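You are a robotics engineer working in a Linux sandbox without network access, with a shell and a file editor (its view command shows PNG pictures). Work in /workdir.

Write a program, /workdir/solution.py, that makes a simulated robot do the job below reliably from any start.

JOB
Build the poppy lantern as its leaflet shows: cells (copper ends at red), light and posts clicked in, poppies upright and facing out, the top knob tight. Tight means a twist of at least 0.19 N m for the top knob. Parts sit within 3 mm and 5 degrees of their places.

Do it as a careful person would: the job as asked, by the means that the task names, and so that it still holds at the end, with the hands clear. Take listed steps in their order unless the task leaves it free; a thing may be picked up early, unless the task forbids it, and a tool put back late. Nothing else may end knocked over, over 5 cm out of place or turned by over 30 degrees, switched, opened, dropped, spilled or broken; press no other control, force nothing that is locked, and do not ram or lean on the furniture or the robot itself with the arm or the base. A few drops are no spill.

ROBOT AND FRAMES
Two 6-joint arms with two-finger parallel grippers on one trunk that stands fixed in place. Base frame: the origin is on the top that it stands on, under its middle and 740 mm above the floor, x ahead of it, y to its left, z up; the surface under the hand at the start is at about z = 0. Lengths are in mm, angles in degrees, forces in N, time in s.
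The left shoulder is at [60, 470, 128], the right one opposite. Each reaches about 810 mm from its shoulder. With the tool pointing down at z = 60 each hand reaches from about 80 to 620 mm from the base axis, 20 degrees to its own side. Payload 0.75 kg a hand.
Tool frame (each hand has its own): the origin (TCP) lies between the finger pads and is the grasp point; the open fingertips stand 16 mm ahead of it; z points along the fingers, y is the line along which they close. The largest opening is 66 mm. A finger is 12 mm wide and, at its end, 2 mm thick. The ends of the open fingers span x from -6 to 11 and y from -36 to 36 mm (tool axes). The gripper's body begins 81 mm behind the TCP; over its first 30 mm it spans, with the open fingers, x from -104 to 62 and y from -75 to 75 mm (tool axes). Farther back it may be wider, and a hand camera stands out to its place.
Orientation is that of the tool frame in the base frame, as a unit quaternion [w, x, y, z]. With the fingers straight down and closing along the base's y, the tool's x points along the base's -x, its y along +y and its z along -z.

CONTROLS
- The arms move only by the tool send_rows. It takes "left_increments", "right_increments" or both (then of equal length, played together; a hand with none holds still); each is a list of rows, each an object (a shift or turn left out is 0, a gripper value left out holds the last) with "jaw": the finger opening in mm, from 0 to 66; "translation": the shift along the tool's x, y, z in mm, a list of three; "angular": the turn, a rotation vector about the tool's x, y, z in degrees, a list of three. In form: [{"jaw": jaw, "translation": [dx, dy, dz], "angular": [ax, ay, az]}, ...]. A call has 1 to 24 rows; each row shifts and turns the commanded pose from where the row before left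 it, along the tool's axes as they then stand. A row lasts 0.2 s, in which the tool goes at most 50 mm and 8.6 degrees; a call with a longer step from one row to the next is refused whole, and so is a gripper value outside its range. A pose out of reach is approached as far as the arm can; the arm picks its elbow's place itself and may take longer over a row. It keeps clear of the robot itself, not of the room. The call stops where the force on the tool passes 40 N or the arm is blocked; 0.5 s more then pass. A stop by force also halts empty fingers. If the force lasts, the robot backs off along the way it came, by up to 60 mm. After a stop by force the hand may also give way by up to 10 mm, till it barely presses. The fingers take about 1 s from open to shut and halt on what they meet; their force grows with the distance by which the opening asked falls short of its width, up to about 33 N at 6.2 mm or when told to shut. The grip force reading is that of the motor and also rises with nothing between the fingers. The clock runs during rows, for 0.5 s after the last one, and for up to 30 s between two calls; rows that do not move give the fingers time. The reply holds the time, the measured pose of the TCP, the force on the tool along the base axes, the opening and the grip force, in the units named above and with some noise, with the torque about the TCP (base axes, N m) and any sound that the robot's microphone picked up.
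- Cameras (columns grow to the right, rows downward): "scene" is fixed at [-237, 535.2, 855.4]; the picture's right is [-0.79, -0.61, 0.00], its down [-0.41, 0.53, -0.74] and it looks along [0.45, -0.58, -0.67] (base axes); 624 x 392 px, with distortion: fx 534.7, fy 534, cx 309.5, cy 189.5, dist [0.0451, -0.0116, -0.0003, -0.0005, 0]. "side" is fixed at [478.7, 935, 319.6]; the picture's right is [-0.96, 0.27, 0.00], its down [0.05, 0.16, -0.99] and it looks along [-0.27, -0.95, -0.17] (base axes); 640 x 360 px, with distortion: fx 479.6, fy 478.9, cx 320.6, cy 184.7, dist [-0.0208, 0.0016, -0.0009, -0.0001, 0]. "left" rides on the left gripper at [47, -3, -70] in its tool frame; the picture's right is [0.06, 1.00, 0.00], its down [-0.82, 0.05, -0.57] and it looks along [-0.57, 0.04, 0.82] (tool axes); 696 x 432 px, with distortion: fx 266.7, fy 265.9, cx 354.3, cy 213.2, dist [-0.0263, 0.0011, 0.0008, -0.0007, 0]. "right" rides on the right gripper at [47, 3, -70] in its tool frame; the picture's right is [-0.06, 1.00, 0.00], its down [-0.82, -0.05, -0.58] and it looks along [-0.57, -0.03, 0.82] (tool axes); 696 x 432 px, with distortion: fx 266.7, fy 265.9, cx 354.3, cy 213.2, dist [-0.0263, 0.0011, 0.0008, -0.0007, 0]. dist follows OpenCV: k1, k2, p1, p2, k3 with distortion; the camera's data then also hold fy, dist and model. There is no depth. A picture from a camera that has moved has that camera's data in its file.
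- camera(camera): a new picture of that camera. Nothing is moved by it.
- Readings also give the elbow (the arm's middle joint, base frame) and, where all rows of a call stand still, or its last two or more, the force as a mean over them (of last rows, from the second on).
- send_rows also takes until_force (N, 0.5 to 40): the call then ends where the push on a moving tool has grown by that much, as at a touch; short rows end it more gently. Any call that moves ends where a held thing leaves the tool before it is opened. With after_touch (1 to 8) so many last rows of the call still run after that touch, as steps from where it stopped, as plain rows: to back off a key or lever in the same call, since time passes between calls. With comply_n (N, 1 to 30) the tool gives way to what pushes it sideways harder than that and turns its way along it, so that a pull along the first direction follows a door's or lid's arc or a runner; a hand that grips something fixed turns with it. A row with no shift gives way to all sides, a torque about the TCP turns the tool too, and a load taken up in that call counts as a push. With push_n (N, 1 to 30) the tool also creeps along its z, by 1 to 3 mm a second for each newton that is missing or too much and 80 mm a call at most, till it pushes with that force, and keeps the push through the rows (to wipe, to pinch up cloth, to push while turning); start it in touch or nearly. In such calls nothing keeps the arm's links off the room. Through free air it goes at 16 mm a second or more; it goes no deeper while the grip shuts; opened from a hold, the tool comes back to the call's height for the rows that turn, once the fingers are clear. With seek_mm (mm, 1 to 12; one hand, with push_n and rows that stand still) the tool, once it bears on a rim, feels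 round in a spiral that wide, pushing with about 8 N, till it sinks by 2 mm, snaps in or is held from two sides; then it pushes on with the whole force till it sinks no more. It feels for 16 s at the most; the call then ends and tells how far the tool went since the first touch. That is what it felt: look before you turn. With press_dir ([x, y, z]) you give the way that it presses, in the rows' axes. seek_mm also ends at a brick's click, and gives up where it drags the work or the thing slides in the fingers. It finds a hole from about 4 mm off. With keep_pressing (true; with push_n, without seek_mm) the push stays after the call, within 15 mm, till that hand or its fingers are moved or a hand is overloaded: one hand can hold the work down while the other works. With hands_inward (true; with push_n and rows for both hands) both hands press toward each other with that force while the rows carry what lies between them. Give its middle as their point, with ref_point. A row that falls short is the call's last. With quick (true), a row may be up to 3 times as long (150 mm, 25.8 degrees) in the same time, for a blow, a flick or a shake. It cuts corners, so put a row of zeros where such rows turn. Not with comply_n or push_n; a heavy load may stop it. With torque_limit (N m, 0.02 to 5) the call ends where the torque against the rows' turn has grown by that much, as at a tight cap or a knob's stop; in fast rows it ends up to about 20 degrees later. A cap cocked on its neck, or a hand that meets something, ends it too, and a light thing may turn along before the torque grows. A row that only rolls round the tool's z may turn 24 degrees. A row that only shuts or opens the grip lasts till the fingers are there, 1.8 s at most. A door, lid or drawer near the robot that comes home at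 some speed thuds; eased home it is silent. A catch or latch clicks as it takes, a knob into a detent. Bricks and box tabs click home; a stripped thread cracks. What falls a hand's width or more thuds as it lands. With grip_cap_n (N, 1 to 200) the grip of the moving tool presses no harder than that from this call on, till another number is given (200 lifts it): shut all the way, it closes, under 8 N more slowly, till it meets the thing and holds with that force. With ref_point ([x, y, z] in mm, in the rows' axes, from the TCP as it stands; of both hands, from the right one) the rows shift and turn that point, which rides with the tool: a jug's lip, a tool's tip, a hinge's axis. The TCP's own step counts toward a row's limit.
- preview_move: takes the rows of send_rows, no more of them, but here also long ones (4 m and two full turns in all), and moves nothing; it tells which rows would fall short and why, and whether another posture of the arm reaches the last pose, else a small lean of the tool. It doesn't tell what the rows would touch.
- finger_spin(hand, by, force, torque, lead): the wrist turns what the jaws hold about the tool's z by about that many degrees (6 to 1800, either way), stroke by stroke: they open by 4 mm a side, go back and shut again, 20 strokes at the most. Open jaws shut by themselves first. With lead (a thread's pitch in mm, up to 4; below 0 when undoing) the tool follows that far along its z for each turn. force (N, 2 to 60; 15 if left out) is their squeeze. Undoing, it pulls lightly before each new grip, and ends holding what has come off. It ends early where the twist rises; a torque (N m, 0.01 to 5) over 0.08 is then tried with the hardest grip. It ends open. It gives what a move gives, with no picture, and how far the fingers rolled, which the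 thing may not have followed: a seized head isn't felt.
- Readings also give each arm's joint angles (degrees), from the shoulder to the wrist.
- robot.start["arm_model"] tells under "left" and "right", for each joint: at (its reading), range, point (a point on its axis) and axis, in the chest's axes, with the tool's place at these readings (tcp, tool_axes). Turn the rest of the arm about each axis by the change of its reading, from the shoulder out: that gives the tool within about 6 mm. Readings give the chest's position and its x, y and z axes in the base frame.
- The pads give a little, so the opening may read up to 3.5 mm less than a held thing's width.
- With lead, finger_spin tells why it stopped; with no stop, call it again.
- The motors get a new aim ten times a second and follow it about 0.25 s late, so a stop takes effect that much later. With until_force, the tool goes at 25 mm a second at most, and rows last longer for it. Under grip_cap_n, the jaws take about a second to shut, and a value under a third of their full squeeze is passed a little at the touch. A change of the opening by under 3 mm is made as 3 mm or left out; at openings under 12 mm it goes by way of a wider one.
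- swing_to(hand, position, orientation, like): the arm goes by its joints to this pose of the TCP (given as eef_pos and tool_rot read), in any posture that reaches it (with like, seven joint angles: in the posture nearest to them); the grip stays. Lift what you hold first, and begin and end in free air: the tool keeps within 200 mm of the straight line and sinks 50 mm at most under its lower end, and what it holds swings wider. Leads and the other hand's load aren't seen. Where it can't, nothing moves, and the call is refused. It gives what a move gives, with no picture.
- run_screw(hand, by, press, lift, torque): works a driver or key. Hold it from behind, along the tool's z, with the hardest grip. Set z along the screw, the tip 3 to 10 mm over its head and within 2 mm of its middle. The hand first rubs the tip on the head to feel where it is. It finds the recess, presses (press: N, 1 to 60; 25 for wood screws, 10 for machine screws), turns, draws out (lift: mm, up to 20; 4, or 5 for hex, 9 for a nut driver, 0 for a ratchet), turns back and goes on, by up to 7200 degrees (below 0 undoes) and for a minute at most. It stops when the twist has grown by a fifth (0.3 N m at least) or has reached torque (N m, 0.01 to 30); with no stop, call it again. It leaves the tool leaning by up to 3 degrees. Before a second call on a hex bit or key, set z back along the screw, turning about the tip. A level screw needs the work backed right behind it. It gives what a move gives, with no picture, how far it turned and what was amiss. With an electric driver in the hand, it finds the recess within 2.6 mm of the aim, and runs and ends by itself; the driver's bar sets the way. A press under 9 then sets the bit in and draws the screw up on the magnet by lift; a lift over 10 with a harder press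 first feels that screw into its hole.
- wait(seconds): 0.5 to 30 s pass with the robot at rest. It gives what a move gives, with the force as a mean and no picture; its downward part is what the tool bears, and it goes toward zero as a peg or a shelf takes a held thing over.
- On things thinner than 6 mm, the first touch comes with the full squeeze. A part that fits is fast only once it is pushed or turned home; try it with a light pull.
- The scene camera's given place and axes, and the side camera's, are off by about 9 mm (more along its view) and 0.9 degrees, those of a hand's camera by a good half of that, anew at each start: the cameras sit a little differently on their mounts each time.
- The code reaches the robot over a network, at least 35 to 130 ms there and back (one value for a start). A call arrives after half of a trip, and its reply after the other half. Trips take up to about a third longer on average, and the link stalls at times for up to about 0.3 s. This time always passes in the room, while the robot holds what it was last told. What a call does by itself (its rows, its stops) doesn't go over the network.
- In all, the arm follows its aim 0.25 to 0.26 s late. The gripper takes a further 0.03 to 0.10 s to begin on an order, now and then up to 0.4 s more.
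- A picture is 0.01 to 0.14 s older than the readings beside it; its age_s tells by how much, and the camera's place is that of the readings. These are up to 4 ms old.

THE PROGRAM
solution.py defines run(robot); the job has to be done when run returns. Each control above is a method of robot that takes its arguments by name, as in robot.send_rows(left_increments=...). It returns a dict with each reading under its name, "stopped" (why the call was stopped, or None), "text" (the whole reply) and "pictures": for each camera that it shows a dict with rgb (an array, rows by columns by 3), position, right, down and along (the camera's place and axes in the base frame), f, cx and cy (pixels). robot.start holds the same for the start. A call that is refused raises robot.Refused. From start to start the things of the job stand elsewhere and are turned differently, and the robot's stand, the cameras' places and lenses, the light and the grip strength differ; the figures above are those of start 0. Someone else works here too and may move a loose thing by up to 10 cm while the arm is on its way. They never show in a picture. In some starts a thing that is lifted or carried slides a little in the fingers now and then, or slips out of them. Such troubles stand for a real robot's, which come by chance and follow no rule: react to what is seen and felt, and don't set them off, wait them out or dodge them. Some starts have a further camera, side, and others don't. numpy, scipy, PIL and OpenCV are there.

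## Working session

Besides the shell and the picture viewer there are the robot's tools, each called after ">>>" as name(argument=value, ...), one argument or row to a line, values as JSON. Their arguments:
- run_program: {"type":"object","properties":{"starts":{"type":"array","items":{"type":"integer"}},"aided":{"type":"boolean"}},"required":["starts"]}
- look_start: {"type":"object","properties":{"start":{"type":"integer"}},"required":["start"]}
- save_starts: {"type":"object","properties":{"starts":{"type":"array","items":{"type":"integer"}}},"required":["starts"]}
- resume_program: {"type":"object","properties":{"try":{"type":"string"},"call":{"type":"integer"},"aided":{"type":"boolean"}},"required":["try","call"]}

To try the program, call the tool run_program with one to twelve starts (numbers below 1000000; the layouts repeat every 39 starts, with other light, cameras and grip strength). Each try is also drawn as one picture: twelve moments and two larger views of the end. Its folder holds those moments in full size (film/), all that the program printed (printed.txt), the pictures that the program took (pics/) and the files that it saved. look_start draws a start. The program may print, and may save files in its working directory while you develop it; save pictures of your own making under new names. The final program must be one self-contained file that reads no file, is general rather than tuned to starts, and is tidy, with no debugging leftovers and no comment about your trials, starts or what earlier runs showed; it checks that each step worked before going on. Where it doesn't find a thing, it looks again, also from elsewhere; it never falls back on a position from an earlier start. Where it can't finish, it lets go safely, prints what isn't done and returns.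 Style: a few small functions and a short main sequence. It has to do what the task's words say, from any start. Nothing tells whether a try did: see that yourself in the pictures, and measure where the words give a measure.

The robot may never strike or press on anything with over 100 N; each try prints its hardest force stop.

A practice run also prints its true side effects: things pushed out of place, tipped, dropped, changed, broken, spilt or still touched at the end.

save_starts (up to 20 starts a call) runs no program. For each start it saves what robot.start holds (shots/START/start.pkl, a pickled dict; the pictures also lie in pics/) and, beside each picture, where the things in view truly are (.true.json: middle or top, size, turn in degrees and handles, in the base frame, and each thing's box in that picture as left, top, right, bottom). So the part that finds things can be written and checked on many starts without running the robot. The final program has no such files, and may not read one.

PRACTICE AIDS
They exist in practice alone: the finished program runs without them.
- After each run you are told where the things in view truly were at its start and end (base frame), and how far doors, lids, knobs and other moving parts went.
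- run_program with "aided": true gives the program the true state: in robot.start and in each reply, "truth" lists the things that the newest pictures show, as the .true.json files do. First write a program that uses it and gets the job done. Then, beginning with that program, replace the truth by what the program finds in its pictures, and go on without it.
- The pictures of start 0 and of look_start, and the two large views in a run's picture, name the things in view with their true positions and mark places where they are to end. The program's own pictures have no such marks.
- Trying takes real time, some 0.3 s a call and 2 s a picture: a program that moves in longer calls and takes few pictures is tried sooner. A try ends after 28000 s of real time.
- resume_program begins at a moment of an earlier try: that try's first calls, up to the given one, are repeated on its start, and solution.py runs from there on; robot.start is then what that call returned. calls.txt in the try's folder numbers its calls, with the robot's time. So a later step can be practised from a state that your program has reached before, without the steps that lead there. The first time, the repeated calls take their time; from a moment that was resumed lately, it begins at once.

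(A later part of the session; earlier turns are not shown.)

View /workdir/v/m.png

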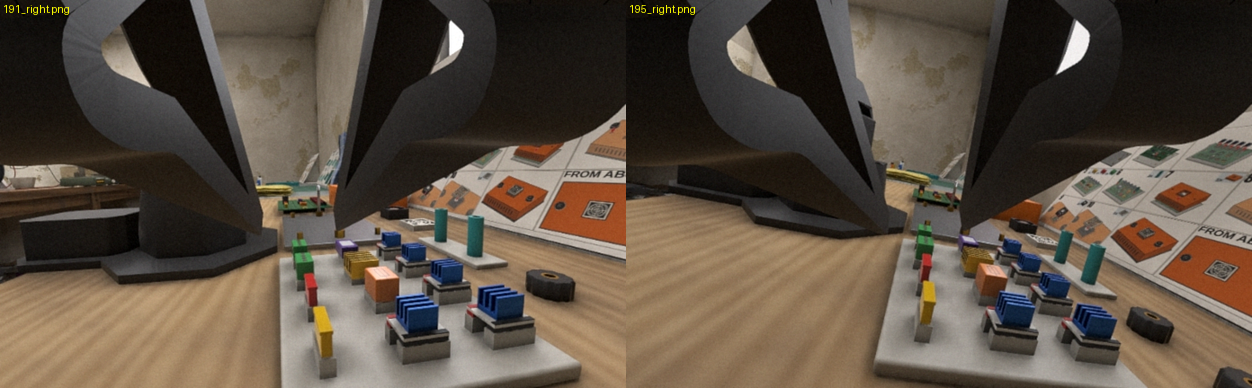

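View /workdir/runs/057_start242/film.png

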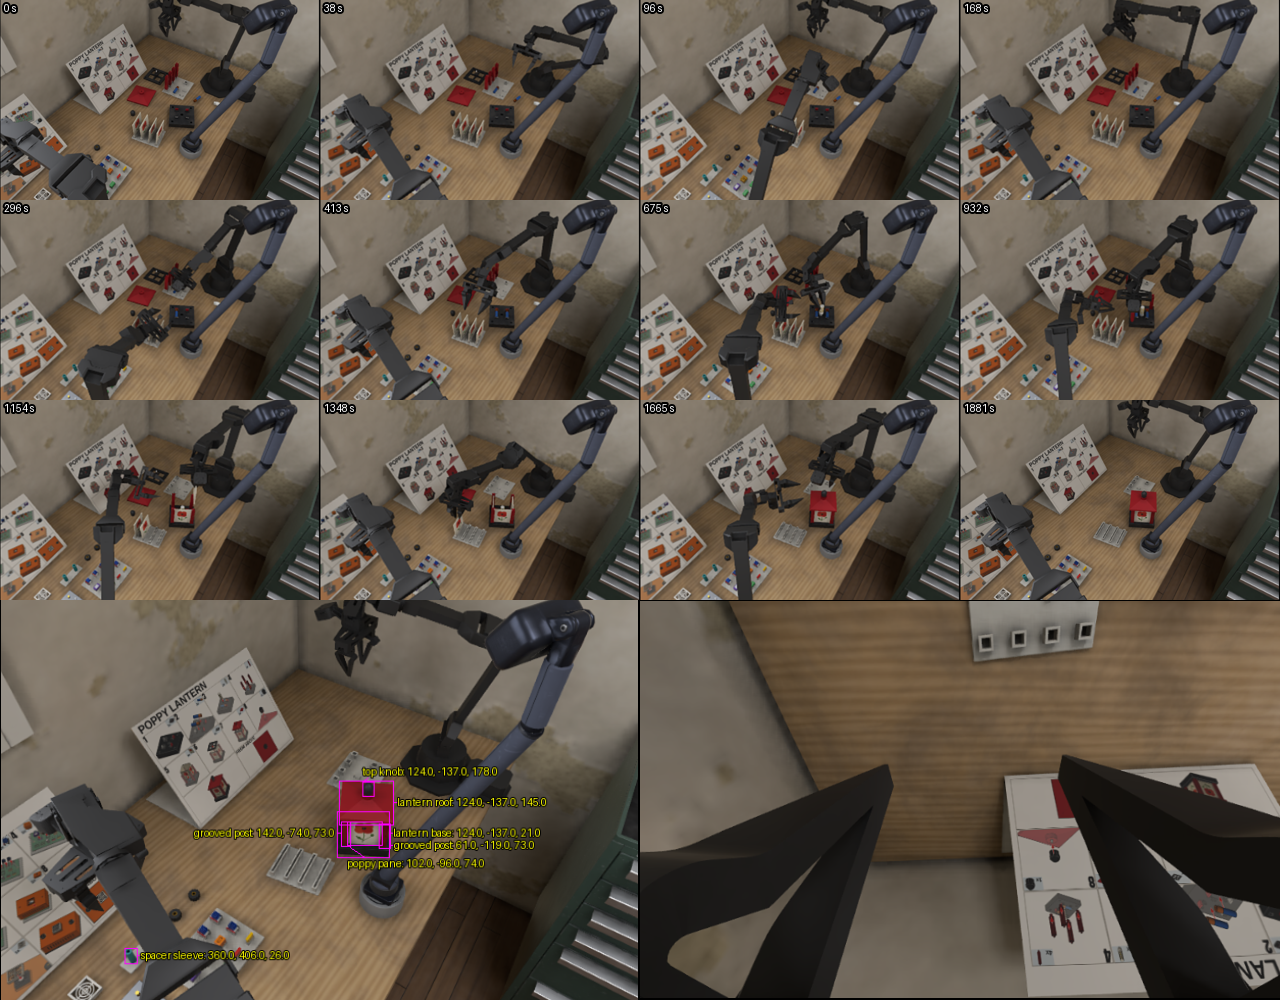

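```bash
cd /workdir; ls src; wc -l src/*.py; grep -n "^def \|^class \|^    def " solution.py | sed -n 1,260p
```

```text
a_math.py
b_arm.py
c_shapes.py
d_space.py
e1.txt
e2.txt
e3.txt
e4.txt
e_vision.py
f_find.py
g_calibrate.py
h_bench.py
i_plan.py
j_build.py
x1.py
x2.py
x_dev.py
y3.py
y4.py
y5.py
y6.py
y7.py
y8.py
y9.py
    75 src/a_math.py
   204 src/b_arm.py
   190 src/c_shapes.py
   128 src/d_space.py
   178 src/e_vision.py
   173 src/f_find.py
    61 src/g_calibrate.py
   266 src/h_bench.py
   172 src/i_plan.py
   461 src/j_build.py
    58 src/x1.py
    48 src/x2.py
    54 src/x_dev.py
    65 src/y3.py
     1 src/y4.py
    22 src/y5.py
    14 src/y6.py
    23 src/y7.py
    18 src/y8.py
    24 src/y9.py
  2235 total
20:class Trouble(Exception):
26:def shift(x=0., y=0., z=0.):
32:def turn(axis, angle):
40:def pose(R, p):
46:def inv(T):
50:def apply(T, points):
54:def twist(v):
59:def untwist(T):
63:def apart(a, b, distance, angle):
68:def heading(v):
87:def links(hand, q):
94:def forward(hand, q):
98:def inverse(hand, T):
110:def in_range(q):
114:def sag(q):
126:class Arm:
129:    def __init__(self, robot, hand):
136:    def note(self, reply):
145:    def q(self):
149:    def T(self):
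152:    def solve(self, T):
157:    def play(self, rows, **options):
167:    def rows(self, path):
178:    def send(self, path, jaw=None, **options):
185:    def failures_near(self, T):
188:    def balks_at(self, T):
197:    def goal(self):
201:    def glide(self, way, speed=30):
213:    def settle(self, T, tip, tolerance):
229:    def height(self, T):
232:    def plumb(self, T, height, speed=4):
239:    def rise(self, T, height):
244:    def feel(self, force):
250:    def roll(self, angle):
257:    def jaw(self, width):
260:    def resync(self):
268:    def look(self):
272:    def peek(self):
284:def block(x, y, z):
288:def ring(radius, z, sides=24):
293:def lathe(*profile, sides=24):
297:def square(half, z):
301:def slab(half, bottom, top):
305:def fourfold(points, x=0, y=0):
309:def hull_edges(points):
319:class Kind:
322:    def __init__(self, name, solids, lines=(), bumps=(), step=2.):
346:    def hides(self, eye, points, grow=-.15):
358:    def outline(self, eye):
367:def openings(loops):
414:def hand_kind(width):
420:def assembly(parts):
426:class Thing:
433:    def __init__(self, kind, T, seat=None):
437:    def orient(self, evidence):
449:    def middle(self):
457:class Seat:
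460:    def __init__(self, carrier, place, depth=0):
465:    def T(self):
471:def finger_balls():
495:def placed(T, balls):
499:def hand_balls(width, load=None):
506:def arm_balls(arm, q):
511:def column(arm, T, dive):
517:def ball_gap(a, b):
521:def travel(a, b):
525:class Space:
528:    def __init__(self, arm, things, *balls):
536:    def gap(self, q, body):
544:    def clearance(self, balls):
549:    def passes(self, a, b, body, margin):
560:    def raised(self, q, by, body, margin):
567:    def headroom(self, body):
572:    def extend(self, ways, q, body, margin):
577:    def route(self, goal, body, margin):
603:def ramp(x, zero, one):
607:def sample(image, uv, way=cv2.INTER_LINEAR):
612:class View:
615:    def __init__(self, arm, picture):
625:    def place(self):
629:    def anchor(self, shape, T, things):
636:    def moved(self, tool):
643:    def light(self):
646:    def tones(self):
650:    def colours(self):
667:    def colours_at(self, points):
672:    def pixels(self, points):
683:    def clear(self, points, things, sought=None):
693:    def outline(self, kind, T, things):
708:    def worth(self, kind, T, spread, things):
714:    def edges(self, uv, normal, reach):
728:def motions(spread):
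733:class Fit:
739:    def __init__(self, kind, guess, spread, views, things=(), reaches=(8, 4, 2.5), slack=.5):
769:    def merit(self):
776:def span(low, high, count):
780:def fence(half_x, half_y, z, count=5):
785:class Look:
792:    def __init__(self, kind, probes, period, spread, rests=(np.eye(4),)):
827:class Chart:
831:    def __init__(self, views, low, high):
837:    def layer(self, colour, z):
846:    def places_like(self, look, count):
863:def table_tone(views):
876:def best_views(kind, T, views, things, count=4):
881:def best_fit(kind, guesses, spread, views, things=(), shaken=0, **options):
889:def wide_fit(kind, guesses, spread, views, things, reach, **options):
896:def find(kind, chart, things, count=1, riders=()):
913:def tint(view, colour, points, things):
922:def facing(thing, views, things):
939:def table_edge(chart):
952:def sight_base(view, near):
960:def sight_tips(views):
966:def adjust(arms, sights, tips, base):
975:    def misfit(x):
990:def calibrate(arms, views, base):
1036:def nudged(T, kind, step):
1043:def ground(thing):
1049:def view_pose(point, distance, bearing, slope, roll, aside):
1055:class Bench:
1058:    def __init__(self, robot):
1063:    def other(self, arm):
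1066:    def of_kind(self, kind):
1069:    def besides(self, thing):
1072:    def empty_seats(self, kind, carriers, apart_from=None):
1078:    def reach(self, arm, T, dive=0):
1089:    def retire(self, arm):
1094:    def go(self, arm, T, dive):
1100:    def park(self):
1104:    def viewpoints(self, arm, point, count, distances, slopes, asides=(16, 16), dive=0):
1120:    def tour(self, arm, poses):
1124:    def overview(self, arm):
1130:    def circle(self, arm, point, count=8):
1138:    def inspect(self, arm, thing, count):
1141:    def roam(self, arm):
1148:    def learn_arms(self):
1160:    def riders(self, carrier):
1163:    def fixtures(self, thing):
1167:    def shape(self, thing):
1171:    def blockers(self, thing, viewer=None):
1177:    def move(self, thing, T):
1182:    def locate(self, thing, views, scale=1.):
1200:    def count(self, kind):
1203:    def missing(self, kind):
1206:    def search_seats(self, kind, carrier, views):
1218:    def find_carrier(self, kind, chart):
1230:    def take_stock(self, views):
1254:    def survey(self):
1261:    def surveyed(self):
1275:def turns(axis, angles):
1279:def grasps(points, frames, leans, beyond, across=3, extra=0):
1285:class Part:
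1293:    def __init__(self, kind, width, dip, grasps, twins, rests=(), press=0, spin=0):
1299:def crosswise(rolls):
1320:def topside(thing):
1325:def strain(q, T):
1331:class Planner:
1334:    def __init__(self, bench, thing):
1347:    def cost(self, arm, T, depth):
1360:    def options(self, T, depth, holds):
1369:    def spots(self, drop=0, tilt=0):
1380:    def stations(self, release):
1388:    def doubt(self, seat):
1392:    def direct(self, seat, extra=0):
1397:    def detours(self, seats, release):
1412:    def rivalry(self, seats, rivals):
1421:    def plan(self, seats, rivals=()):
1448:def holds(arm, kind):
1452:def shut(arm, kind):
1458:def righted(thing):
1465:def in_place(kind, T, place):
1471:def leeway(thing):
1478:def fit_grip(thing, views, blockers):
1491:def hook_cell(arm, T, copper):
1506:def lower(arm, T, start, clicks=False):
1517:def push_home(arm, T, start, in_lantern):
1533:def let_go(arm, T, width):
1539:def twist_tight(arm):
1553:class Builder(Bench):
1557:    def see(self, thing, views, scale=1.):
1563:    def approach(self, arm, thing, G, opening):
1581:    def pick(self, arm, thing, G):
1591:    def lift(self, arm, T):
1606:    def came_along(self, carrier, before, after, views):
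1615:    def check_grip(self, arm, views):
1627:    def watch(self, arm, seat):
1644:    def sight(self, arm, seat):
1659:    def roof_pose(self, arm):
1666:    def caught(self, arm, T):
1678:    def reseat_top(self, arm, T):
1694:    def set_down(self, arm, seat, twin, planned):
1704:    def insert(self, arm, seat, twin, planned):
1723:    def release(self, arm, T, seat):
1730:    def place(self, arm, seat, twin):
1742:    def sits(self, arm, thing):
1752:    def advance(self, kind):
1766:    def top_sits(self, arm):
1773:    def tighten(self):
1796:    def back_off(self):
1805:    def persist(self, step, done, limit):
1824:    def fit_all(self, kind):
1827:    def put_away(self):
1835:def run(robot):
```

```bash
cd /workdir; sed -n 366,468p solution.py; sed -n 774,948p solution.py
```

```text
def openings(loops):
    return [(np.vstack([loop, loop[:1]]), UP) for loop in loops]


ALONG_X = turn('y', 90)
POST_SOCKETS = (-58.5, -19.5, 19.5, 58.5)
RACK_SLOTS = (-54, -18, 18, 54)

BASE = Kind('base', [slab(62, 0, 26)] + [block((x - 1.6, x + 1.6), (y - 7.7, y + 7.7), (25, 40))
                                          for x in (-27.7, 27.7) for y in (-26, 26)],
            openings(fourfold(square(5.25, 26), 46, 46) + [square(6.6, 26)]),
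            [block((x - 5, x + 5), (y - 10.5, y + 10.5), (26, 38)) for x in (-20, 20) for y in (-26, 26)]
            + [block((-20, 20), (y - 10, y + 10), (26, 29.7)) for y in (-26, 26)])
CELL = Kind('cell', [apply(ALONG_X, lathe((7, -24.5), (7, 24.3)))],
            [(apply(ALONG_X, ring(7.01, 8.4)[[k - 1, k]]), apply(ALONG_X, ring(1, 0, 48)[2 * k - 1]))
             for k in range(24)])
CHIP = np.array([(9.7, -1.8, -2.5), (9.7, 1.8, -2.5), (9.7, 1.8, 2.5), (9.7, -1.8, 2.5), (9.7, -1.8, -2.5)])
STICK = Kind('light stick', [lathe((9, 8), (9, 58.7), (7.8, 59.8)), lathe((10.5, 0), (10.5, 12)), slab(6, -11.8, 1)],
             [(apply(turn('z', a) @ shift(z=z + .3), CHIP), turn('z', a)[:3, 0])
              for a in range(0, 360, 45) for z in (20, 30, 40, 50)])
SHAFT, FOOT = Kind('shaft', STICK.solids[:2]), Kind('foot', [slab(6, -11.8, 0)], step=1)
POST = Kind('post', fourfold(np.vstack([block((2.2, 8), (2.2, 8), (0, 90)), block((4, 8), (4, 8), (95.3,))]))
            + [slab(4, 0, 94.5), slab(4.9, -12, 1), lathe((3.55, 92), (3.55, 101.8), (2, 103.3), sides=16)])
PANE = Kind('pane', [block((-1.5, 1.5), (-41, 41), (0, 92))])
FRAME = Kind('top frame', [slab(56, 0, 8), lathe((10, 6), (10, 24.3)), lathe((2.8, 23), (2.8, 47.5), sides=12)],
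             openings(fourfold(ring(4.3, 8, 12), 46, 46) + fourfold(square(16.6, 8), 21.5, 21.5)))
ROOF = Kind('roof', [np.vstack([slab(61.1, 0, 8.1), [(0, 0, 28.7)]]), lathe((14, 10), (14, 37.1))],
            openings([ring(3.7, 37.1, 12)]))
KNOB = Kind('knob', [lathe((12.2, 0), (12.2, 12), sides=8),
                     lathe((12, 11), (13.3, 17.2), (12.8, 21), (7.8, 27), (.5, 31), sides=8)])
STAND = Kind('stand', [block((-110, 19.5), (-74.7, 74.7), (0, 4.5))]
             + [slab(8.3, 4, 19) + (0, y, 0) for y in POST_SOCKETS],
             bumps=[slab(10, 4, 19) + (-68, -45, 0)]
             + [block((x - 10.5, x + 10.5), (y - 2.5, y + 2.5), (4, 15)) for x in (-88, -48) for y in (16, 54)])
RACK = Kind('rack', [block((-67.5, 67.5), (-50, 50), (0, 5))]
            + [block((x - 5.3, x + 5.3), (-45.5, 45.5), (4, 19)) for x in RACK_SLOTS],
            openings([square(1, 19) * (2.6, 43, 1) + (x, 0, 0) for x in RACK_SLOTS]))
LEAFLET = Kind('leaflet', [block((0, 3), (-211, 211), (0, 294))], step=6)
WALL = Kind('wall', [block((-500, 900), (-80, 0), (0, 900))], step=999)


FINGERTIP = 3, 0, 10
TIP = np.vstack([block((-1.3, 9), (0, 1.7), (16,)), block((-12.5, 14.9), (2.8, 14.8), (-14,))]) + (0, OPEN / 2, 0)
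TIPS = Kind('open fingertips', [TIP, TIP * (1, -1, 1)])


@functools.cache
def hand_kind(width):
    finger = np.vstack([block((-1.5, 8.8), (0, 1.7), (15,)), block((-21, 19), (4.9, 24.4), (-37,)),
                        block((-25, 27), (6, 30), (-45, -62))]) + (0, width / 2, 0)
    return Kind('hand', [finger, finger * (1, -1, 1), block((-104, 30), (-75, 75), (-200, -78))], step=50)


def assembly(parts):
    """One shape made of these (kind, pose) pairs."""
    return Kind('assembly', [apply(T, solid) for kind, T in parts for solid in kind.solids],
                [(apply(T, line), T[:3, :3] @ normal) for kind, T in parts for line, normal in kind.lines], step=3)


class Thing:
    """A thing of some kind at the pose T, maybe in a seat, and home once it is fitted for good.

    While it is held, grip is its pose in the tool frame. front sums up how surely the pictures show it
    the right way round; misses are the places where it failed to go in; hops counts how often it was set down.
    """

    def __init__(self, kind, T, seat=None):
        self.kind, self.T, self.seat, self.grip = kind, T, seat, None
        self.home, self.front, self.misses, self.hops = False, 0, [], 0

    def orient(self, evidence):
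        """Turns the thing to its look-alike pose if, with this evidence, that one is likelier."""
        self.front += evidence
        if self.front < 0:
            flip = turn('z', 45 if self.kind is STICK else 180)
            self.front, self.T = -self.front, self.T @ flip
            if self.seat:
                self.seat.place = self.seat.place @ flip
            if self.grip is not None:
                self.grip = self.grip @ flip

    @property
    def middle(self):
        return apply(self.T, self.kind.middle)


PLINTHS = Thing(Kind('plinths', [block((-195, 170), (y - 72, y + 72), (0, 82)) for y in (-470, 470)], step=999),
                np.eye(4))


class Seat:
    """A place on a carrier, or on the table, into which a thing slides down by depth."""

    def __init__(self, carrier, place, depth=0):
        self.carrier, self.place, self.depth = carrier, place, depth
        self.on = carrier.kind if carrier else None

    @property
    def T(self):
        return self.carrier.T @ self.place if self.carrier else self.place


# ---------------------------------------------------------------- finding things

def span(low, high, count):
    return np.linspace(low, high, count)


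def fence(half_x, half_y, z, count=5):
    points = block(span(-half_x, half_x, count), span(-half_y, half_y, count), (z,))
    return points[(np.abs(points[:, :2]) == (half_x, half_y)).any(1)]


class Look:
    """How a thing at rest shows: (colour, weight, points) about its place on the table.

    period is the turn after which it looks the same; rests are the poses it may have about that place;
    spread is how far it may be from one of them.
    """

    def __init__(self, kind, probes, period, spread, rests=(np.eye(4),)):
        self.kind, self.probes, self.period, self.spread, self.rests = kind, probes, period, spread, rests


FLAT = 3, 3, .5, .3, .3, 4
LOOKS = {look.kind: look for look in [
    Look(BASE, [('dark', .8, block(span(-54, 54, 6), span(-54, 54, 6), (26,))), ('dark', -.8, fence(73, 73, 26)),
                ('red', .4, block((27.7,), (-29, -23, 23, 29), (36,)))], 360, FLAT),
    Look(FRAME, [('dark', 1, np.vstack([fence(47, 47, 6), ring(26, 6, 4)])), ('dark', -.6, square(23, 6)),
                 ('dark', -.6, fence(66, 66, 6))], 90, FLAT),
    Look(ROOF, [('red', 1, block(span(-54, 54, 5), span(-54, 54, 5), (6,))), ('red', -1, fence(69, 69, 6))], 90, FLAT),
    Look(KNOB, [('dark', .6, ring(7, 16, 8)), ('dark', .4, ring(2, 26, 4)), ('dark', -1, ring(22, 16, 12))], 1,
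         (3, 3, .5, .3, .3, 10), [turn('z', a) for a in (0, 15, 30)]),
    Look(CELL, [('blue', .6, block(span(-20, 4, 5), (-3, 3), (10,))), ('copper', .5, block((13, 20), (-3, 3), (10,))),
                ('blue', -.6, block((-16, 0), (-14, 14), (10,)))], 360, (3, 3, 3, .01, 6, 4),
         [shift(z=7), shift(z=14)]),
    Look(STICK, [('yellow', 1.5, block(span(-18, 18, 6), (-4, 4), (16,))),
                 ('pale', .4, block(span(-24, 24, 7), (0,), (10,))),
                 ('yellow', -1, np.vstack([block((-33, 33), (0,), (16,)), block((-10, 10), (-16, 16), (16,))]))],
         180, (3, 3, 3, 4, 5, 12), [shift(z=z) @ turn('y', lie) @ turn('z', a) @ shift(z=-35)
                                    for z in (10, 15) for lie in (-91, 91) for a in (0, 22, 45, 67)]),
    Look(POST, [('red', 1, block(span(-52, 38, 9), (-3, 3), (12,))),
                ('red', -1, block(span(-40, 40, 5), (-17, 17), (12,)))],
         180, (5, 3, 5, 2, 2, 2), [shift(z=7.5) @ turn('y', lie) @ shift(z=-47) for lie in (-90, 90)]),
    Look(STAND, [('pale', 1, block(span(-102, -22, 4), span(-66, 66, 5), (6,))),
                 ('pale', -1, fence(74, 84, 6) - (45, 0, 0)), ('red', .3, block((0,), POST_SOCKETS, (60,)))],
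         360, FLAT),
    Look(RACK, [('pale', .3, fence(64, 45, 6)), ('pale', 1, block(RACK_SLOTS, (-34, 0, 34), (95,))),
                ('wood', -1, fence(60, 42, 6)), ('pale', -.5, fence(85, 62, 6)),
                ('pale', -.7, block((-72, -36, 0, 36, 72), (-34, 34), (95,)))], 180, FLAT),
    Look(LEAFLET, [('pale', 1, block((9,), span(-204, 204, 15), (6,))),
                   ('pale', -1, block((-8,), span(-190, 190, 9), (6,))),
                   ('pale', -.3, block((6,), (-220, 220), (6,)))], 360, (3, 5, 1, .3, 1, 2), [turn('y', 25)])]}


class Chart:
    """The colours that some pictures agree on, over a part of the table."""
    CELL, RIM = 3, 75

    def __init__(self, views, low, high):
        self.views, self.layers = views, {}
        axes = [np.arange(a - self.CELL * self.RIM, b + self.CELL * self.RIM, self.CELL) for a, b in zip(low, high)]
        self.grid = np.dstack(np.meshgrid(*axes, 0., indexing='ij'))
        self.places = self.grid[self.RIM:-self.RIM, self.RIM:-self.RIM]

    def layer(self, colour, z):
        if z not in self.layers:
            points, total = self.grid + (0, 0, z), 0
            for view in self.views:
                near = 9e4 / ((points - view.T[:3, 3]) ** 2).sum(2, keepdims=True)
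                total = total + view.colours_at(points) * np.minimum(near, 2).astype(np.float32)
            self.layers[z] = np.moveaxis(total[..., :-1] / (total[..., -1:] + .02), 2, 0).copy()
        return self.layers[z][COLOURS.index(colour)]

    def places_like(self, look, count):
        """The best matching places for a look, as (score, pose on the table)."""
        rows, columns = self.places.shape[:2]
        best, yaws = np.full((rows, columns), -9, np.float32), np.zeros((rows, columns))
        for yaw in range(0, look.period, 4):
            score = np.zeros_like(best)
            for colour, weight, points in look.probes:
                cells = (apply(turn('z', yaw), points)[:, :2] / self.CELL).round().astype(int) + self.RIM
                score += weight / len(points) * sum(self.layer(colour, z)[i:i + rows, j:j + columns]
                                                    for (i, j), z in zip(cells, points[:, 2]))
            yaws[score > best] = yaw
            best = np.maximum(best, score)
        peaks = np.argwhere(best == ndimage.maximum_filter(best, 9))
        peaks = sorted(map(tuple, peaks), key=lambda at: -best[at])[:count]
        return [(best[at], shift(*self.places[at]) @ turn('z', yaws[at])) for at in peaks]


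def table_tone(views):
    """The colour of the table in these pictures: the commonest one on it."""
    points = block(span(80, 440, 40), span(-450, 200, 60), (0,))
    tones = []
    for view in views:
        uv, inside = view.pixels(apply(inv(view.T), points))
        tones.append(sample(view.tones(), uv[None])[0, inside & view.clear(points, ())])
    tones = np.vstack(tones)
    hue = tones[:, ::2] - tones[:, 1:2]
    warm = hue[:, 0] - hue[:, 1] > .2
    return np.median(tones[warm & (norm(hue - np.median(hue[warm], 0), axis=1) < .08)], 0)


def best_views(kind, T, views, things, count=4):
    """The pictures that show most of a shape."""
    return sorted(views, key=lambda view: -view.outline(kind, T, things)[2].sum())[:count]


def best_fit(kind, guesses, spread, views, things=(), shaken=0, **options):
    """The best fit from these guesses, each also shaken a few times by its spread."""
    rng, ways = np.random.default_rng(0), motions(spread)
    guesses = [*guesses] + [T @ twist(rng.normal(0, .6, len(ways)) @ ways) for T in guesses for _ in range(shaken)]
    return max((Fit(kind, T, spread, views, things, **options) for T in guesses),
               key=lambda fit: fit.merit)


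def wide_fit(kind, guesses, spread, views, things, reach, **options):
    """The best fit from the few of many guesses that look best at a first glance."""
    rough = [Fit(kind, T, spread, views, things, (reach,), **options) for T in guesses]
    return best_fit(kind, [fit.T for fit in sorted(rough, key=lambda fit: -fit.merit)[:10]], spread, views, things,
                    shaken=1, **options)


def find(kind, chart, things, count=1, riders=()):
    """Up to count things of this kind in the chart's pictures, apart from those known; riders may stand on them."""
    look, found = LOOKS[kind], []
    for match, place in chart.places_like(look, count + 2):
        if match > .5:
            guesses = [place @ rest for rest in look.rests]
            blockers = things + [Thing(rider, place @ T) for rider, T in riders]
            views = best_views(kind, guesses[0], chart.views, blockers)
            fit = best_fit(kind, guesses, look.spread, views, blockers, shaken=8 // len(guesses))
            found += [(match + fit.score, Thing(kind, fit.T))] * int(fit.score > .46)
    chosen = []
    for merit, thing in sorted(found, key=lambda pair: -pair[0]):
        if merit > 1.05 and all(norm(thing.middle - t.middle) > 12 for t in things + chosen if t.kind is kind):
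            chosen.append(thing)
    return chosen[:count]


def tint(view, colour, points, things):
    """How much of a colour a picture shows at these points, and how many of them it shows."""
    return view.colours_at(points[None])[0, view.clear(points, things)].sum(0)[[COLOURS.index(colour), -1]]


COPPER = block((13, 17, 21), (0,), (0,))
POPPY = block((0,), span(-14, 14, 5), span(50, 70, 5))


def facing(thing, views, things):
    """Above 0 where a cell's copper end, a pane's poppy or a flat of the stick's foot shows at +x, else below 0."""
    if thing.kind is STICK:
        flat, corner = (Fit(FOOT, thing.T @ turn('z', spin), (.3, .3, .3, .1, .1, 4), views,
                            things + [Thing(SHAFT, thing.T)], (2.5, 2), .1) for spin in (0, 45))
        return flat.merit - corner.merit
    sums = np.full((2, 2), (0, 1.))
    for view, (side, half) in itertools.product(views, enumerate(QUARTERS[::2])):
        if thing.kind is PANE:
            toward = apply(inv(thing.T @ half), view.T[:3, 3]) - POPPY.mean(0)
            sums[side] += tint(view, 'red', apply(thing.T, POPPY), things) * max(0, toward[0] / norm(toward) - .15)
        elif thing.kind is CELL:
            sums[side] += tint(view, 'copper', apply(thing.T @ half, COPPER), things)
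    front, back = (sums[:, 0] + .3) / sums[:, 1]
    return front - back


def table_edge(chart):
    """The y at which the table ends on the right."""
    x, y = chart.grid[:, 0, 0], chart.grid[0, :, 1]
    wood = chart.layer('wood', 0)[(x > 200) & (x < 480)].mean(0)
    return y[np.argmin(np.cumsum(wood[y < -450] - .25))]


# ---------------------------------------------------------------- calibration

TABLE = (-60, -620), (600, 260)
```

```bash
cd /workdir; sed -n 1025,1320p solution.py; sed -n 1444,1538p solution.py
```

```text
         (BASE, ROOF): [(shift(z=125.1), 27)],
         (BASE, KNOB): [(shift(z=167.5), 8)]}
COUNTS = {CELL: 2, STICK: 1, POST: 4, PANE: 4, FRAME: 1, ROOF: 1, KNOB: 1}
FAR = 3, 3, 1.5, .4, .4, 4
SPREADS = {BASE: FLAT, STAND: FAR, RACK: FAR, FRAME: FAR, ROOF: FAR, KNOB: (3, 3, 1.5, .3, .3, 10),
           CELL: (3, 3, 2, .01, 4, 4), STICK: (3, 3, 3, 4, 4, 12), POST: (1.5, 1.5, .7, .8, .8, 3),
           PANE: (1, 1, .5, .4, 1.5, 1)}
VARIANTS = {PANE: [shift(x) @ turn('y', lean) for x in (-4, 0, 4) for lean in (-3, 0, 3)],
            KNOB: [shift(z=z) @ turn('z', angle) for z in (0, -3, -6) for angle in (0, 15, 30)]}


def nudged(T, kind, step):
    """Poses near T, shifted level and turned about the thing's middle."""
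    middle = apply(T, kind.middle)
    return [shift(*middle + (x, y, 0)) @ turn('z', angle) @ shift(*-middle) @ T
            for x, y, angle in 2.3 * step * block(range(-2, 3), range(-2, 3), (-1, 0, 1))]


def ground(thing):
    """Puts a lying thing that seems to be sunk in the table onto it."""
    lowest = {CELL: 6.5, STICK: 9.2, POST: 7.5}.get(thing.kind, 0)
    thing.T = shift(z=max(0, lowest - thing.middle[2])) @ thing.T


def view_pose(point, distance, bearing, slope, roll, aside):
    """The tool pose whose camera sees a point from that bearing and slope, so many degrees aside of the tool's z."""
    return (shift(*point) @ turn('z', bearing) @ turn('y', slope) @ DOWN @ turn('z', roll) @ shift(z=-distance)
            @ turn('y', aside) @ shift(-47, 0, 70))


class Bench:
    """The two arms, and what is known of the things on the table."""

    def __init__(self, robot):
        self.robot, self.arms = robot, [Arm(robot, 'right'), Arm(robot, 'left')]
        self.things, self.rng = [Thing(UNSEEN, np.eye(4))], np.random.default_rng(0)
        self.surveys, self.setbacks, self.last = 0, 0, None

    def other(self, arm):
        return self.arms[arm is self.arms[0]]

    def of_kind(self, kind):
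        return [t for t in self.things if t.kind is kind]

    def besides(self, thing):
        return [t for t in self.things if t is not thing]

    def empty_seats(self, kind, carriers, apart_from=None):
        seats = [Seat(carrier, place, depth) for carrier in self.things if carrier.kind in carriers
                 for place, depth in SEATS.get((carrier.kind, kind), ())]
        taken = [t.T[:3, 3] for t in self.of_kind(kind) if t is not apart_from]
        return [seat for seat in seats if all(norm(place - seat.T[:3, 3]) > 10 for place in taken)]

    def reach(self, arm, T, dive=0):
        """Moves the tool to T, if there is a free way and room to go so far down from there; tells whether it did."""
        goal, other = arm.solve(T), arm_balls(self.other(arm), self.other(arm).q)
        if goal is None or ball_gap(column(arm, T, dive), other) < 15:
            return False
        space, body = Space(arm, self.things, other), hand_balls(arm.width, arm.load)
        way = space.route(goal, body, 20) or space.route(goal, body, 11)
        if way:
            arm.glide(way)
        return bool(way)

    def retire(self, arm):
        if arm.adrift:
            arm.resync()
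        return self.reach(arm, PARK[arm.hand])

    def go(self, arm, T, dive):
        """Moves the tool to T, the other arm making way if need be; tells whether it may go so far down from there."""
        if not (self.reach(arm, T, dive) or self.retire(self.other(arm)) and self.reach(arm, T, dive)):
            raise Trouble(f'the {arm.hand} arm has no free way')
        return not arm.balks_at(shift(z=-dive) @ T)

    def park(self):
        for arm in [arm for arm in self.arms if not self.retire(arm)]:
            self.retire(arm)

    def viewpoints(self, arm, point, count, distances, slopes, asides=(16, 16), dive=0):
        """Tool poses, with their joint angles, that show the point and leave the other arm room to dive."""
        space, found = Space(arm, self.things, column(self.other(arm), self.other(arm).T, dive)), []
        body = hand_balls(arm.width if arm.load else OPEN, arm.load)
        for _ in range(100 * count):
            T = view_pose(point, *self.rng.uniform(*np.transpose([distances, (-180, 180), slopes, (-60, 60), asides])))
            q = arm.solve(T)
            if q is not None and space.gap(q, body) > 25:
                eye = (T @ arm.mount)[:3, 3]
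                if not any(t.kind.hides(apply(inv(t.T), eye), apply(inv(t.T), [point]))[0]
                           for t in self.things if t.kind is not UNSEEN):
                    found.append((T, q))
            if len(found) == count:
                break
        return found

    def tour(self, arm, poses):
        """Pictures from those of these tool poses that the arm gets to."""
        return [arm.peek() for T in poses if self.reach(arm, T)]

    def overview(self, arm):
        self.park()
        views = self.tour(arm, (shift(x, y, 270) @ turn('z', yaw) @ DOWN for x, y, yaw in OVERVIEW[arm.hand]))
        arm.wood = table_tone(views)
        return views

    def circle(self, arm, point, count=8):
        """Pictures of a point from postures that differ as much as they can."""
        choice = self.viewpoints(arm, point, 150, (200, 330), (0, 50))
        chosen = sorted(choice, key=lambda c: travel(c[1], arm.q))[:1]
        while len(chosen) < min(count, len(choice)):
            chosen.append(max(choice, key=lambda c: min(travel(c[1], q) for _, q in chosen)))
        return self.tour(arm, (T for T, _ in sorted(chosen, key=lambda c: -c[1][5])))

    def inspect(self, arm, thing, count):
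        return self.circle(arm, thing.middle + (thing.kind.half[2] + 5) * UP, count)

    def roam(self, arm):
        """Pictures of the arm's side of the table, and of the part last handled, from places drawn afresh."""
        self.park()
        choices = (self.viewpoints(arm, np.array([x, y, 0]), 6, (300, 400), (0, 40)) for x, y in SIGHTS[arm.hand])
        views = self.tour(arm, (min(choice, key=lambda c: travel(c[1], arm.q))[0] for choice in choices if choice))
        return views + (self.inspect(arm, self.last, 2) if self.last and not self.last.home else [])

    def learn_arms(self):
        """Calibrates the arms on the base; returns the pictures that show the whole table."""
        views, close = [], []
        for _ in range(3):
            for arm in self.arms:
                views += self.overview(arm)
                (_, base), = Chart([v for v in views if v.arm is self.arms[0]], *TABLE).places_like(LOOKS[BASE], 1)
                close += self.circle(arm, base[:3, 3] + 21 * UP)
            if calibrate(self.arms, views + close, base):
                return views
        raise Trouble('the cameras could not be calibrated')

    def riders(self, carrier):
        return [t for t in self.things if t.seat and t.seat.carrier is carrier]

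    def fixtures(self, thing):
        """The parts that are fitted to a thing for good and show well."""
        return [t for t in self.riders(thing) if t.home and t.kind in (POST, FRAME, ROOF)]

    def shape(self, thing):
        parts = [(t.kind, t.seat.place) for t in self.fixtures(thing)]
        return assembly([(thing.kind, np.eye(4))] + parts) if parts else thing.kind

    def blockers(self, thing, viewer=None):
        """What may hide a thing."""
        hands = [Thing(hand_kind(round(arm.width)), arm.T) for arm in self.arms if arm is not viewer]
        loads = [Thing(arm.load.kind, arm.T @ arm.load.grip) for arm in self.arms if arm.load not in (None, thing)]
        return [t for t in self.besides(thing) if t not in self.fixtures(thing)] + hands + loads

    def move(self, thing, T):
        for rider in self.riders(thing):
            rider.T = T @ inv(thing.T) @ rider.T
        thing.T = T

    def locate(self, thing, views, scale=1.):
        """Corrects a thing's pose by these pictures; tells whether they show it."""
        shape, spread, blockers = self.shape(thing), scale * np.array(SPREADS[thing.kind]), self.blockers(thing)
        guesses = [thing.T]
        if thing.seat and scale == 1:
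            guesses += [thing.seat.T @ variant for variant in VARIANTS.get(thing.kind, ())]
        fit = best_fit(shape, guesses, spread, views, blockers, shaken=8 // len(guesses))
        around = thing.T
        for enough in (.62, .5) if scale == 1 else ():
            if fit.score < enough:
                wide = wide_fit(shape, nudged(around, thing.kind, spread[0]), spread, views, blockers, 14)
                fit, around = wide if wide.score > fit.score + .04 and wide.seen > .7 * fit.seen else fit, wide.T
        if fit.score < .5 or fit.seen < 20:
            return False
        self.move(thing, fit.T)
        ground(thing)
        return True

    def count(self, kind):
        return len(self.of_kind(kind) + [arm for arm in self.arms if arm.load and arm.load.kind is kind])

    def missing(self, kind):
        return COUNTS[kind] - sum(t.home for t in self.of_kind(kind))

    def search_seats(self, kind, carrier, views):
        """Looks in a carrier's empty seats for missing things of a kind; at first they are expected there."""
        found = []
        for seat in self.empty_seats(kind, (carrier,)) if self.count(kind) < COUNTS[kind] else ():
            guesses = [seat.T @ variant for variant in VARIANTS.get(kind, [np.eye(4)])]
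            near = best_views(kind, seat.T, views, self.things)
            fit = best_fit(kind, guesses, SPREADS[kind], near, self.things, 3 // len(guesses), reaches=(5, 3, 2.5))
            found += [(fit.score, Thing(kind, fit.T, seat))] * int(fit.score > (.53 if self.surveys else .42))
        found = [thing for _, thing in sorted(found, key=lambda pair: -pair[0])][:COUNTS[kind] - self.count(kind)]
        self.things += found
        return found

    def find_carrier(self, kind, chart):
        """Finds the base, the stand or the rack, which takes along what it carries."""
        for known in self.of_kind(kind):
            if not self.locate(known, best_views(kind, known.T, chart.views, self.besides(known))):
                riders = [(t.kind, t.seat.place) for t in self.riders(known)]
                for found in find(kind, chart, [], riders=riders):
                    twins = [found.T @ Q for Q in QUARTERS[::2 if kind is RACK else 4]]
                    self.move(known, max(twins, key=lambda T: T[:3, 0] @ known.T[:3, 0]))
        if not self.of_kind(kind):
            riders = [(PANE, place) for place, _ in SEATS.get((kind, PANE), ()) if kind is RACK]
            self.things += find(kind, chart, self.things, riders=riders)

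    def take_stock(self, views):
        """Finds in these pictures the carriers and all parts that lie loose."""
        chart = Chart(views, *TABLE)
        self.things = [t for t in self.things if t.kind not in (UNSEEN, *COUNTS) or t.seat and t.seat.carrier]
        if not self.things:
            self.things = [Thing(WALL, shift(y=table_edge(chart))), Thing(BEYOND, np.eye(4))]
        for kind in BASE, STAND, RACK:
            self.find_carrier(kind, chart)
        if not self.of_kind(LEAFLET):
            self.things += find(LEAFLET, chart, self.things)
        self.search_seats(POST, STAND, views)
        panes = self.search_seats(PANE, RACK, views)
        poppies = [facing(pane, views, self.besides(pane)) for pane in panes]
        for pane, poppy in zip(panes, poppies):
            pane.orient(poppy + np.mean(poppies))
        for kind in ROOF, FRAME, KNOB, CELL, STICK, POST:
            if self.count(kind) < COUNTS[kind]:
                self.things += find(kind, chart, self.things, COUNTS[kind] - self.count(kind))
        if self.surveys:
            for thing in self.search_seats(next(filter(self.missing, COUNTS), KNOB), BASE, views):
                thing.home = thing.kind is KNOB
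        for thing in self.things:
            ground(thing)

    def survey(self):
        """Finds everything on the table anew; the first time, calibrates the arms too."""
        self.park()
        self.things.append(Thing(UNSEEN, np.eye(4)))
        self.take_stock([view for arm in self.arms for view in self.roam(arm)] if self.surveys else self.learn_arms())
        self.surveys += 1

    def surveyed(self):
        """Whether everything is found, or at least the base, with more looking unlikely to help."""
        complete = all(self.count(kind) == COUNTS.get(kind, 1) for kind in (*LOOKS, PANE))
        return complete or self.surveys > 3 and self.of_kind(BASE)


# ---------------------------------------------------------------- choosing grasps

LEANS = 0, -15, 15, -30, 30, -45, 45, -60, 60
LYING = turn('y', -90)
HOVER = 55
RELEASES = (0, 0), (4, 0), (10, 0), (4, 25), (4, -25), (20, 0), (4, 50), (4, -50)  # drop and tilt, the gentlest first


def turns(axis, angles):
    return [turn(axis, angle) for angle in angles]


def grasps(points, frames, leans, beyond, across=3, extra=0):
    """Tool poses from above, the fingertips so far beyond a point, each with a cost; the first point is best."""
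    return [(shift(*point) @ frame @ turn('y', lean) @ DOWN @ shift(-across, 0, beyond - 15 - abs(lean) / 30),
             extra + norm(np.subtract(point, points[0])) / 8) for point in points for frame in frames for lean in leans]


class Part:
    """How a kind of thing is handled.

    dip is how far the fingers go down around it; twins are the turns that leave it the same;
    rests are its poses when it is set down on the table for a new grasp;
    press is the force with which it is felt into its seat; spin is how far it may turn about its z in the fingers.
    """

    def __init__(self, kind, width, dip, grasps, twins, rests=(), press=0, spin=0):
        self.kind, self.width, self.dip, self.grasps, self.twins, self.rests = kind, width, dip, grasps, twins, rests
        self.press, self.spin, self.opening = press, spin, max(width + 11, 17)
        self.body = hand_balls(self.opening)


def crosswise(rolls):
    return [turn('z', roll) @ inv(LYING) @ half for roll in rolls for half in QUARTERS[::2]]


EIGHTHS = turns('z', range(0, 360, 45))
PARTS = {part.kind: part for part in [
    Part(CELL, 14, 15, grasps(block((0, -6, 6, -12, 12), (0,), (0,)), QUARTERS[::2], LEANS[:7], 4.5),
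         turns('x', (0, -11, 11, -22, 22, -33, 33)), [E @ shift(z=7) for E in EIGHTHS]),
    Part(STICK, 18, 19, grasps(block((0,), (0,), (42, 50, 30)), crosswise((0, -14, 14)), LEANS, 5.5)
         + grasps(block((0,), (0,), (42, 30)), crosswise((-27, 27)), LEANS, 3.5, extra=4)
         + grasps(block((0,), (0,), (6, 17, 53)), crosswise((-29, 29)), LEANS[:3], 1.5, extra=8),
         QUARTERS, [E @ shift(z=10) @ turn('y', -91.5) @ shift(z=-30) for E in EIGHTHS], 22, 8),
    Part(POST, 16, 34, grasps([(0, 0, 82)], QUARTERS[:1], LEANS, 11) + grasps([(0, 0, 66)], crosswise((0,)), LEANS, 5),
         QUARTERS, [E @ shift(z=8) @ LYING @ shift(z=-46) for E in EIGHTHS], 22),
    Part(PANE, 3, 22, grasps(block((0,), (0, -12, 12), (83,)), QUARTERS[1::2], LEANS, 10), QUARTERS[:1],
         [E @ shift(-38, 0, 1.5) @ turn('y', 55) for E in EIGHTHS]),
    Part(FRAME, 21, 23, grasps([(0, 0, 19)], turns('z', (0, 22, 45, 68)), LEANS[:7], 6), QUARTERS, QUARTERS[:1], 9, 2),
    Part(ROOF, 28, 16, grasps([(0, 0, 32.5)], turns('z', (0, 22, 45, 68)), LEANS[:7], 6), QUARTERS, QUARTERS[:1], 9, 2),
    Part(KNOB, 24, 25, grasps([(0, 0, 14.5)], [turn('z', 22.5)], LEANS, 7, 0), EIGHTHS, QUARTERS[:1])]}


def topside(thing):
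           for x, z, angle in block((-9, -3, 3, 9), (-10, -4, 2, 8, 14), angles)]
          for angles in (range(-45, 46, 9), [*range(-90, -53, 9), *range(54, 91, 9)])]


def holds(arm, kind):
    return arm.width > PARTS[kind].width / 3


def shut(arm, kind):
    arm.jaw(0)
    if not holds(arm, kind) or arm.width > PARTS[kind].width + 2:
        raise Trouble(f'the fingers missed the {kind.name}')


def righted(thing):
    """The pose of a thing once it no longer leans in its seat."""
    if not thing.seat or not thing.seat.carrier:
        return thing.T
    return thing.T @ twist(np.r_[0, 0, 0, np.degrees(np.cross(UP, thing.seat.T[:3, 2] @ thing.T[:3, :3]))])


def in_place(kind, T, place):
    """Whether a part at T is right down in its place; its top counts, as a pane's foot hardly shows."""
    top = shift(z=2 * kind.half[2])
    return not apart(place @ top, T @ top, 3.5, 4) and (T - place)[2, 3] < 2.3


def leeway(thing):
    """The ways in which a thing may have shifted between the flat pads, as twists in its own frame."""
    pads = inv(thing.grip) @ shift(*FINGERTIP)
    slides = [untwist(pads @ twist(v) @ inv(pads)) for v in np.diag([2, .2, 2, .3, 2.5, .3])]
    return np.array(slides + [(0, 0, 0, 0, 0, PARTS[thing.kind].spin)])


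def fit_grip(thing, views, blockers):
    """The fit of a held thing, which may have slid far in the fingers; the hand's own picture is the last."""
    kind, tool, ways = thing.kind, views[-1].tool, leeway(thing)
    guesses = [tool @ thing.grip @ turn('z', spin) for spin in ((-16, -8, 0, 8, 16) if PARTS[kind].spin else (0,))]
    fit = best_fit(kind, guesses, ways, views, blockers, shaken=1 + 3 // len(guesses), slack=.15)
    for enough, slides in zip((1 if len(views) > 1 else .6, .53), SLIDES):
        if fit.score < enough:
            slid = [tool @ slide @ thing.grip for slide in slides]
            wide = wide_fit(kind, slid, 1.3 * ways, views, blockers, 10, slack=.15)
            fit = wide if wide.merit > 1.1 * fit.merit else fit
    return Fit(kind, fit.T, np.full(6, .6), views, blockers, (2.5, 2.5), .15)


def hook_cell(arm, T, copper):
    """Dips the cell's blue end in and draws it to its contact, so that the copper end clears its own.

    copper is the level direction of the copper end; returns the tool pose to go down to.
    """
    arm.plumb(shift(*copper) @ T, 10)
    along = 1
    for _ in range(3):
        gap = (arm.T - T)[:3, 3] @ copper + 1
        if gap > 0:
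            along -= min(3, gap + .7)
            arm.plumb(shift(*along * copper) @ T, 10)
    return shift(*along * copper) @ T


def lower(arm, T, start, clicks=False):
    """Goes down step by step from that height over the tool pose T, till the load clicks or is borne."""
    z, arm.clicked = start, False
    while not arm.clicked and arm.height(T) > (-4 if clicks else -9) and arm.height(T) - z < 20:
        z -= 10 if 15 < z < start - 17 else 3
        arm.plumb(T, z)
        height = arm.height(T)
        if arm.support > (27 if clicks and height < 7.5 else 17 if 8 < height < start - 17 else 11):
            break


def push_home(arm, T, start, in_lantern):
    """Lowers the load into its seat, which the tool pose T stands for; tells whether it got there."""
    press, clicks = PARTS[arm.load.kind].press * in_lantern, arm.load.kind in CLICKING and in_lantern
    lower(arm, T, start, clicks)
    for _ in range(2):
        if press and not arm.clicked and arm.height(T) > (-4 if clicks else 3.5):
            if not arm.adrift:
                arm.plumb(T, arm.height(T) - 1.5)
            sank = arm.feel(press)
            if not sank and not clicks:
                return False
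    if not arm.adrift:
        arm.plumb(T, arm.height(T) - 1)
    return arm.clicked if clicks else -9 < arm.height(T) < max(3.5, start / 10)


def let_go(arm, T, width):
    """Opens the fingers and draws them straight up from the tool pose T, at their present roll."""
    arm.jaw(width)
    arm.rise(T @ turn('z', arm.q[5] - inverse(arm.hand, T)[5]), HOVER)
```

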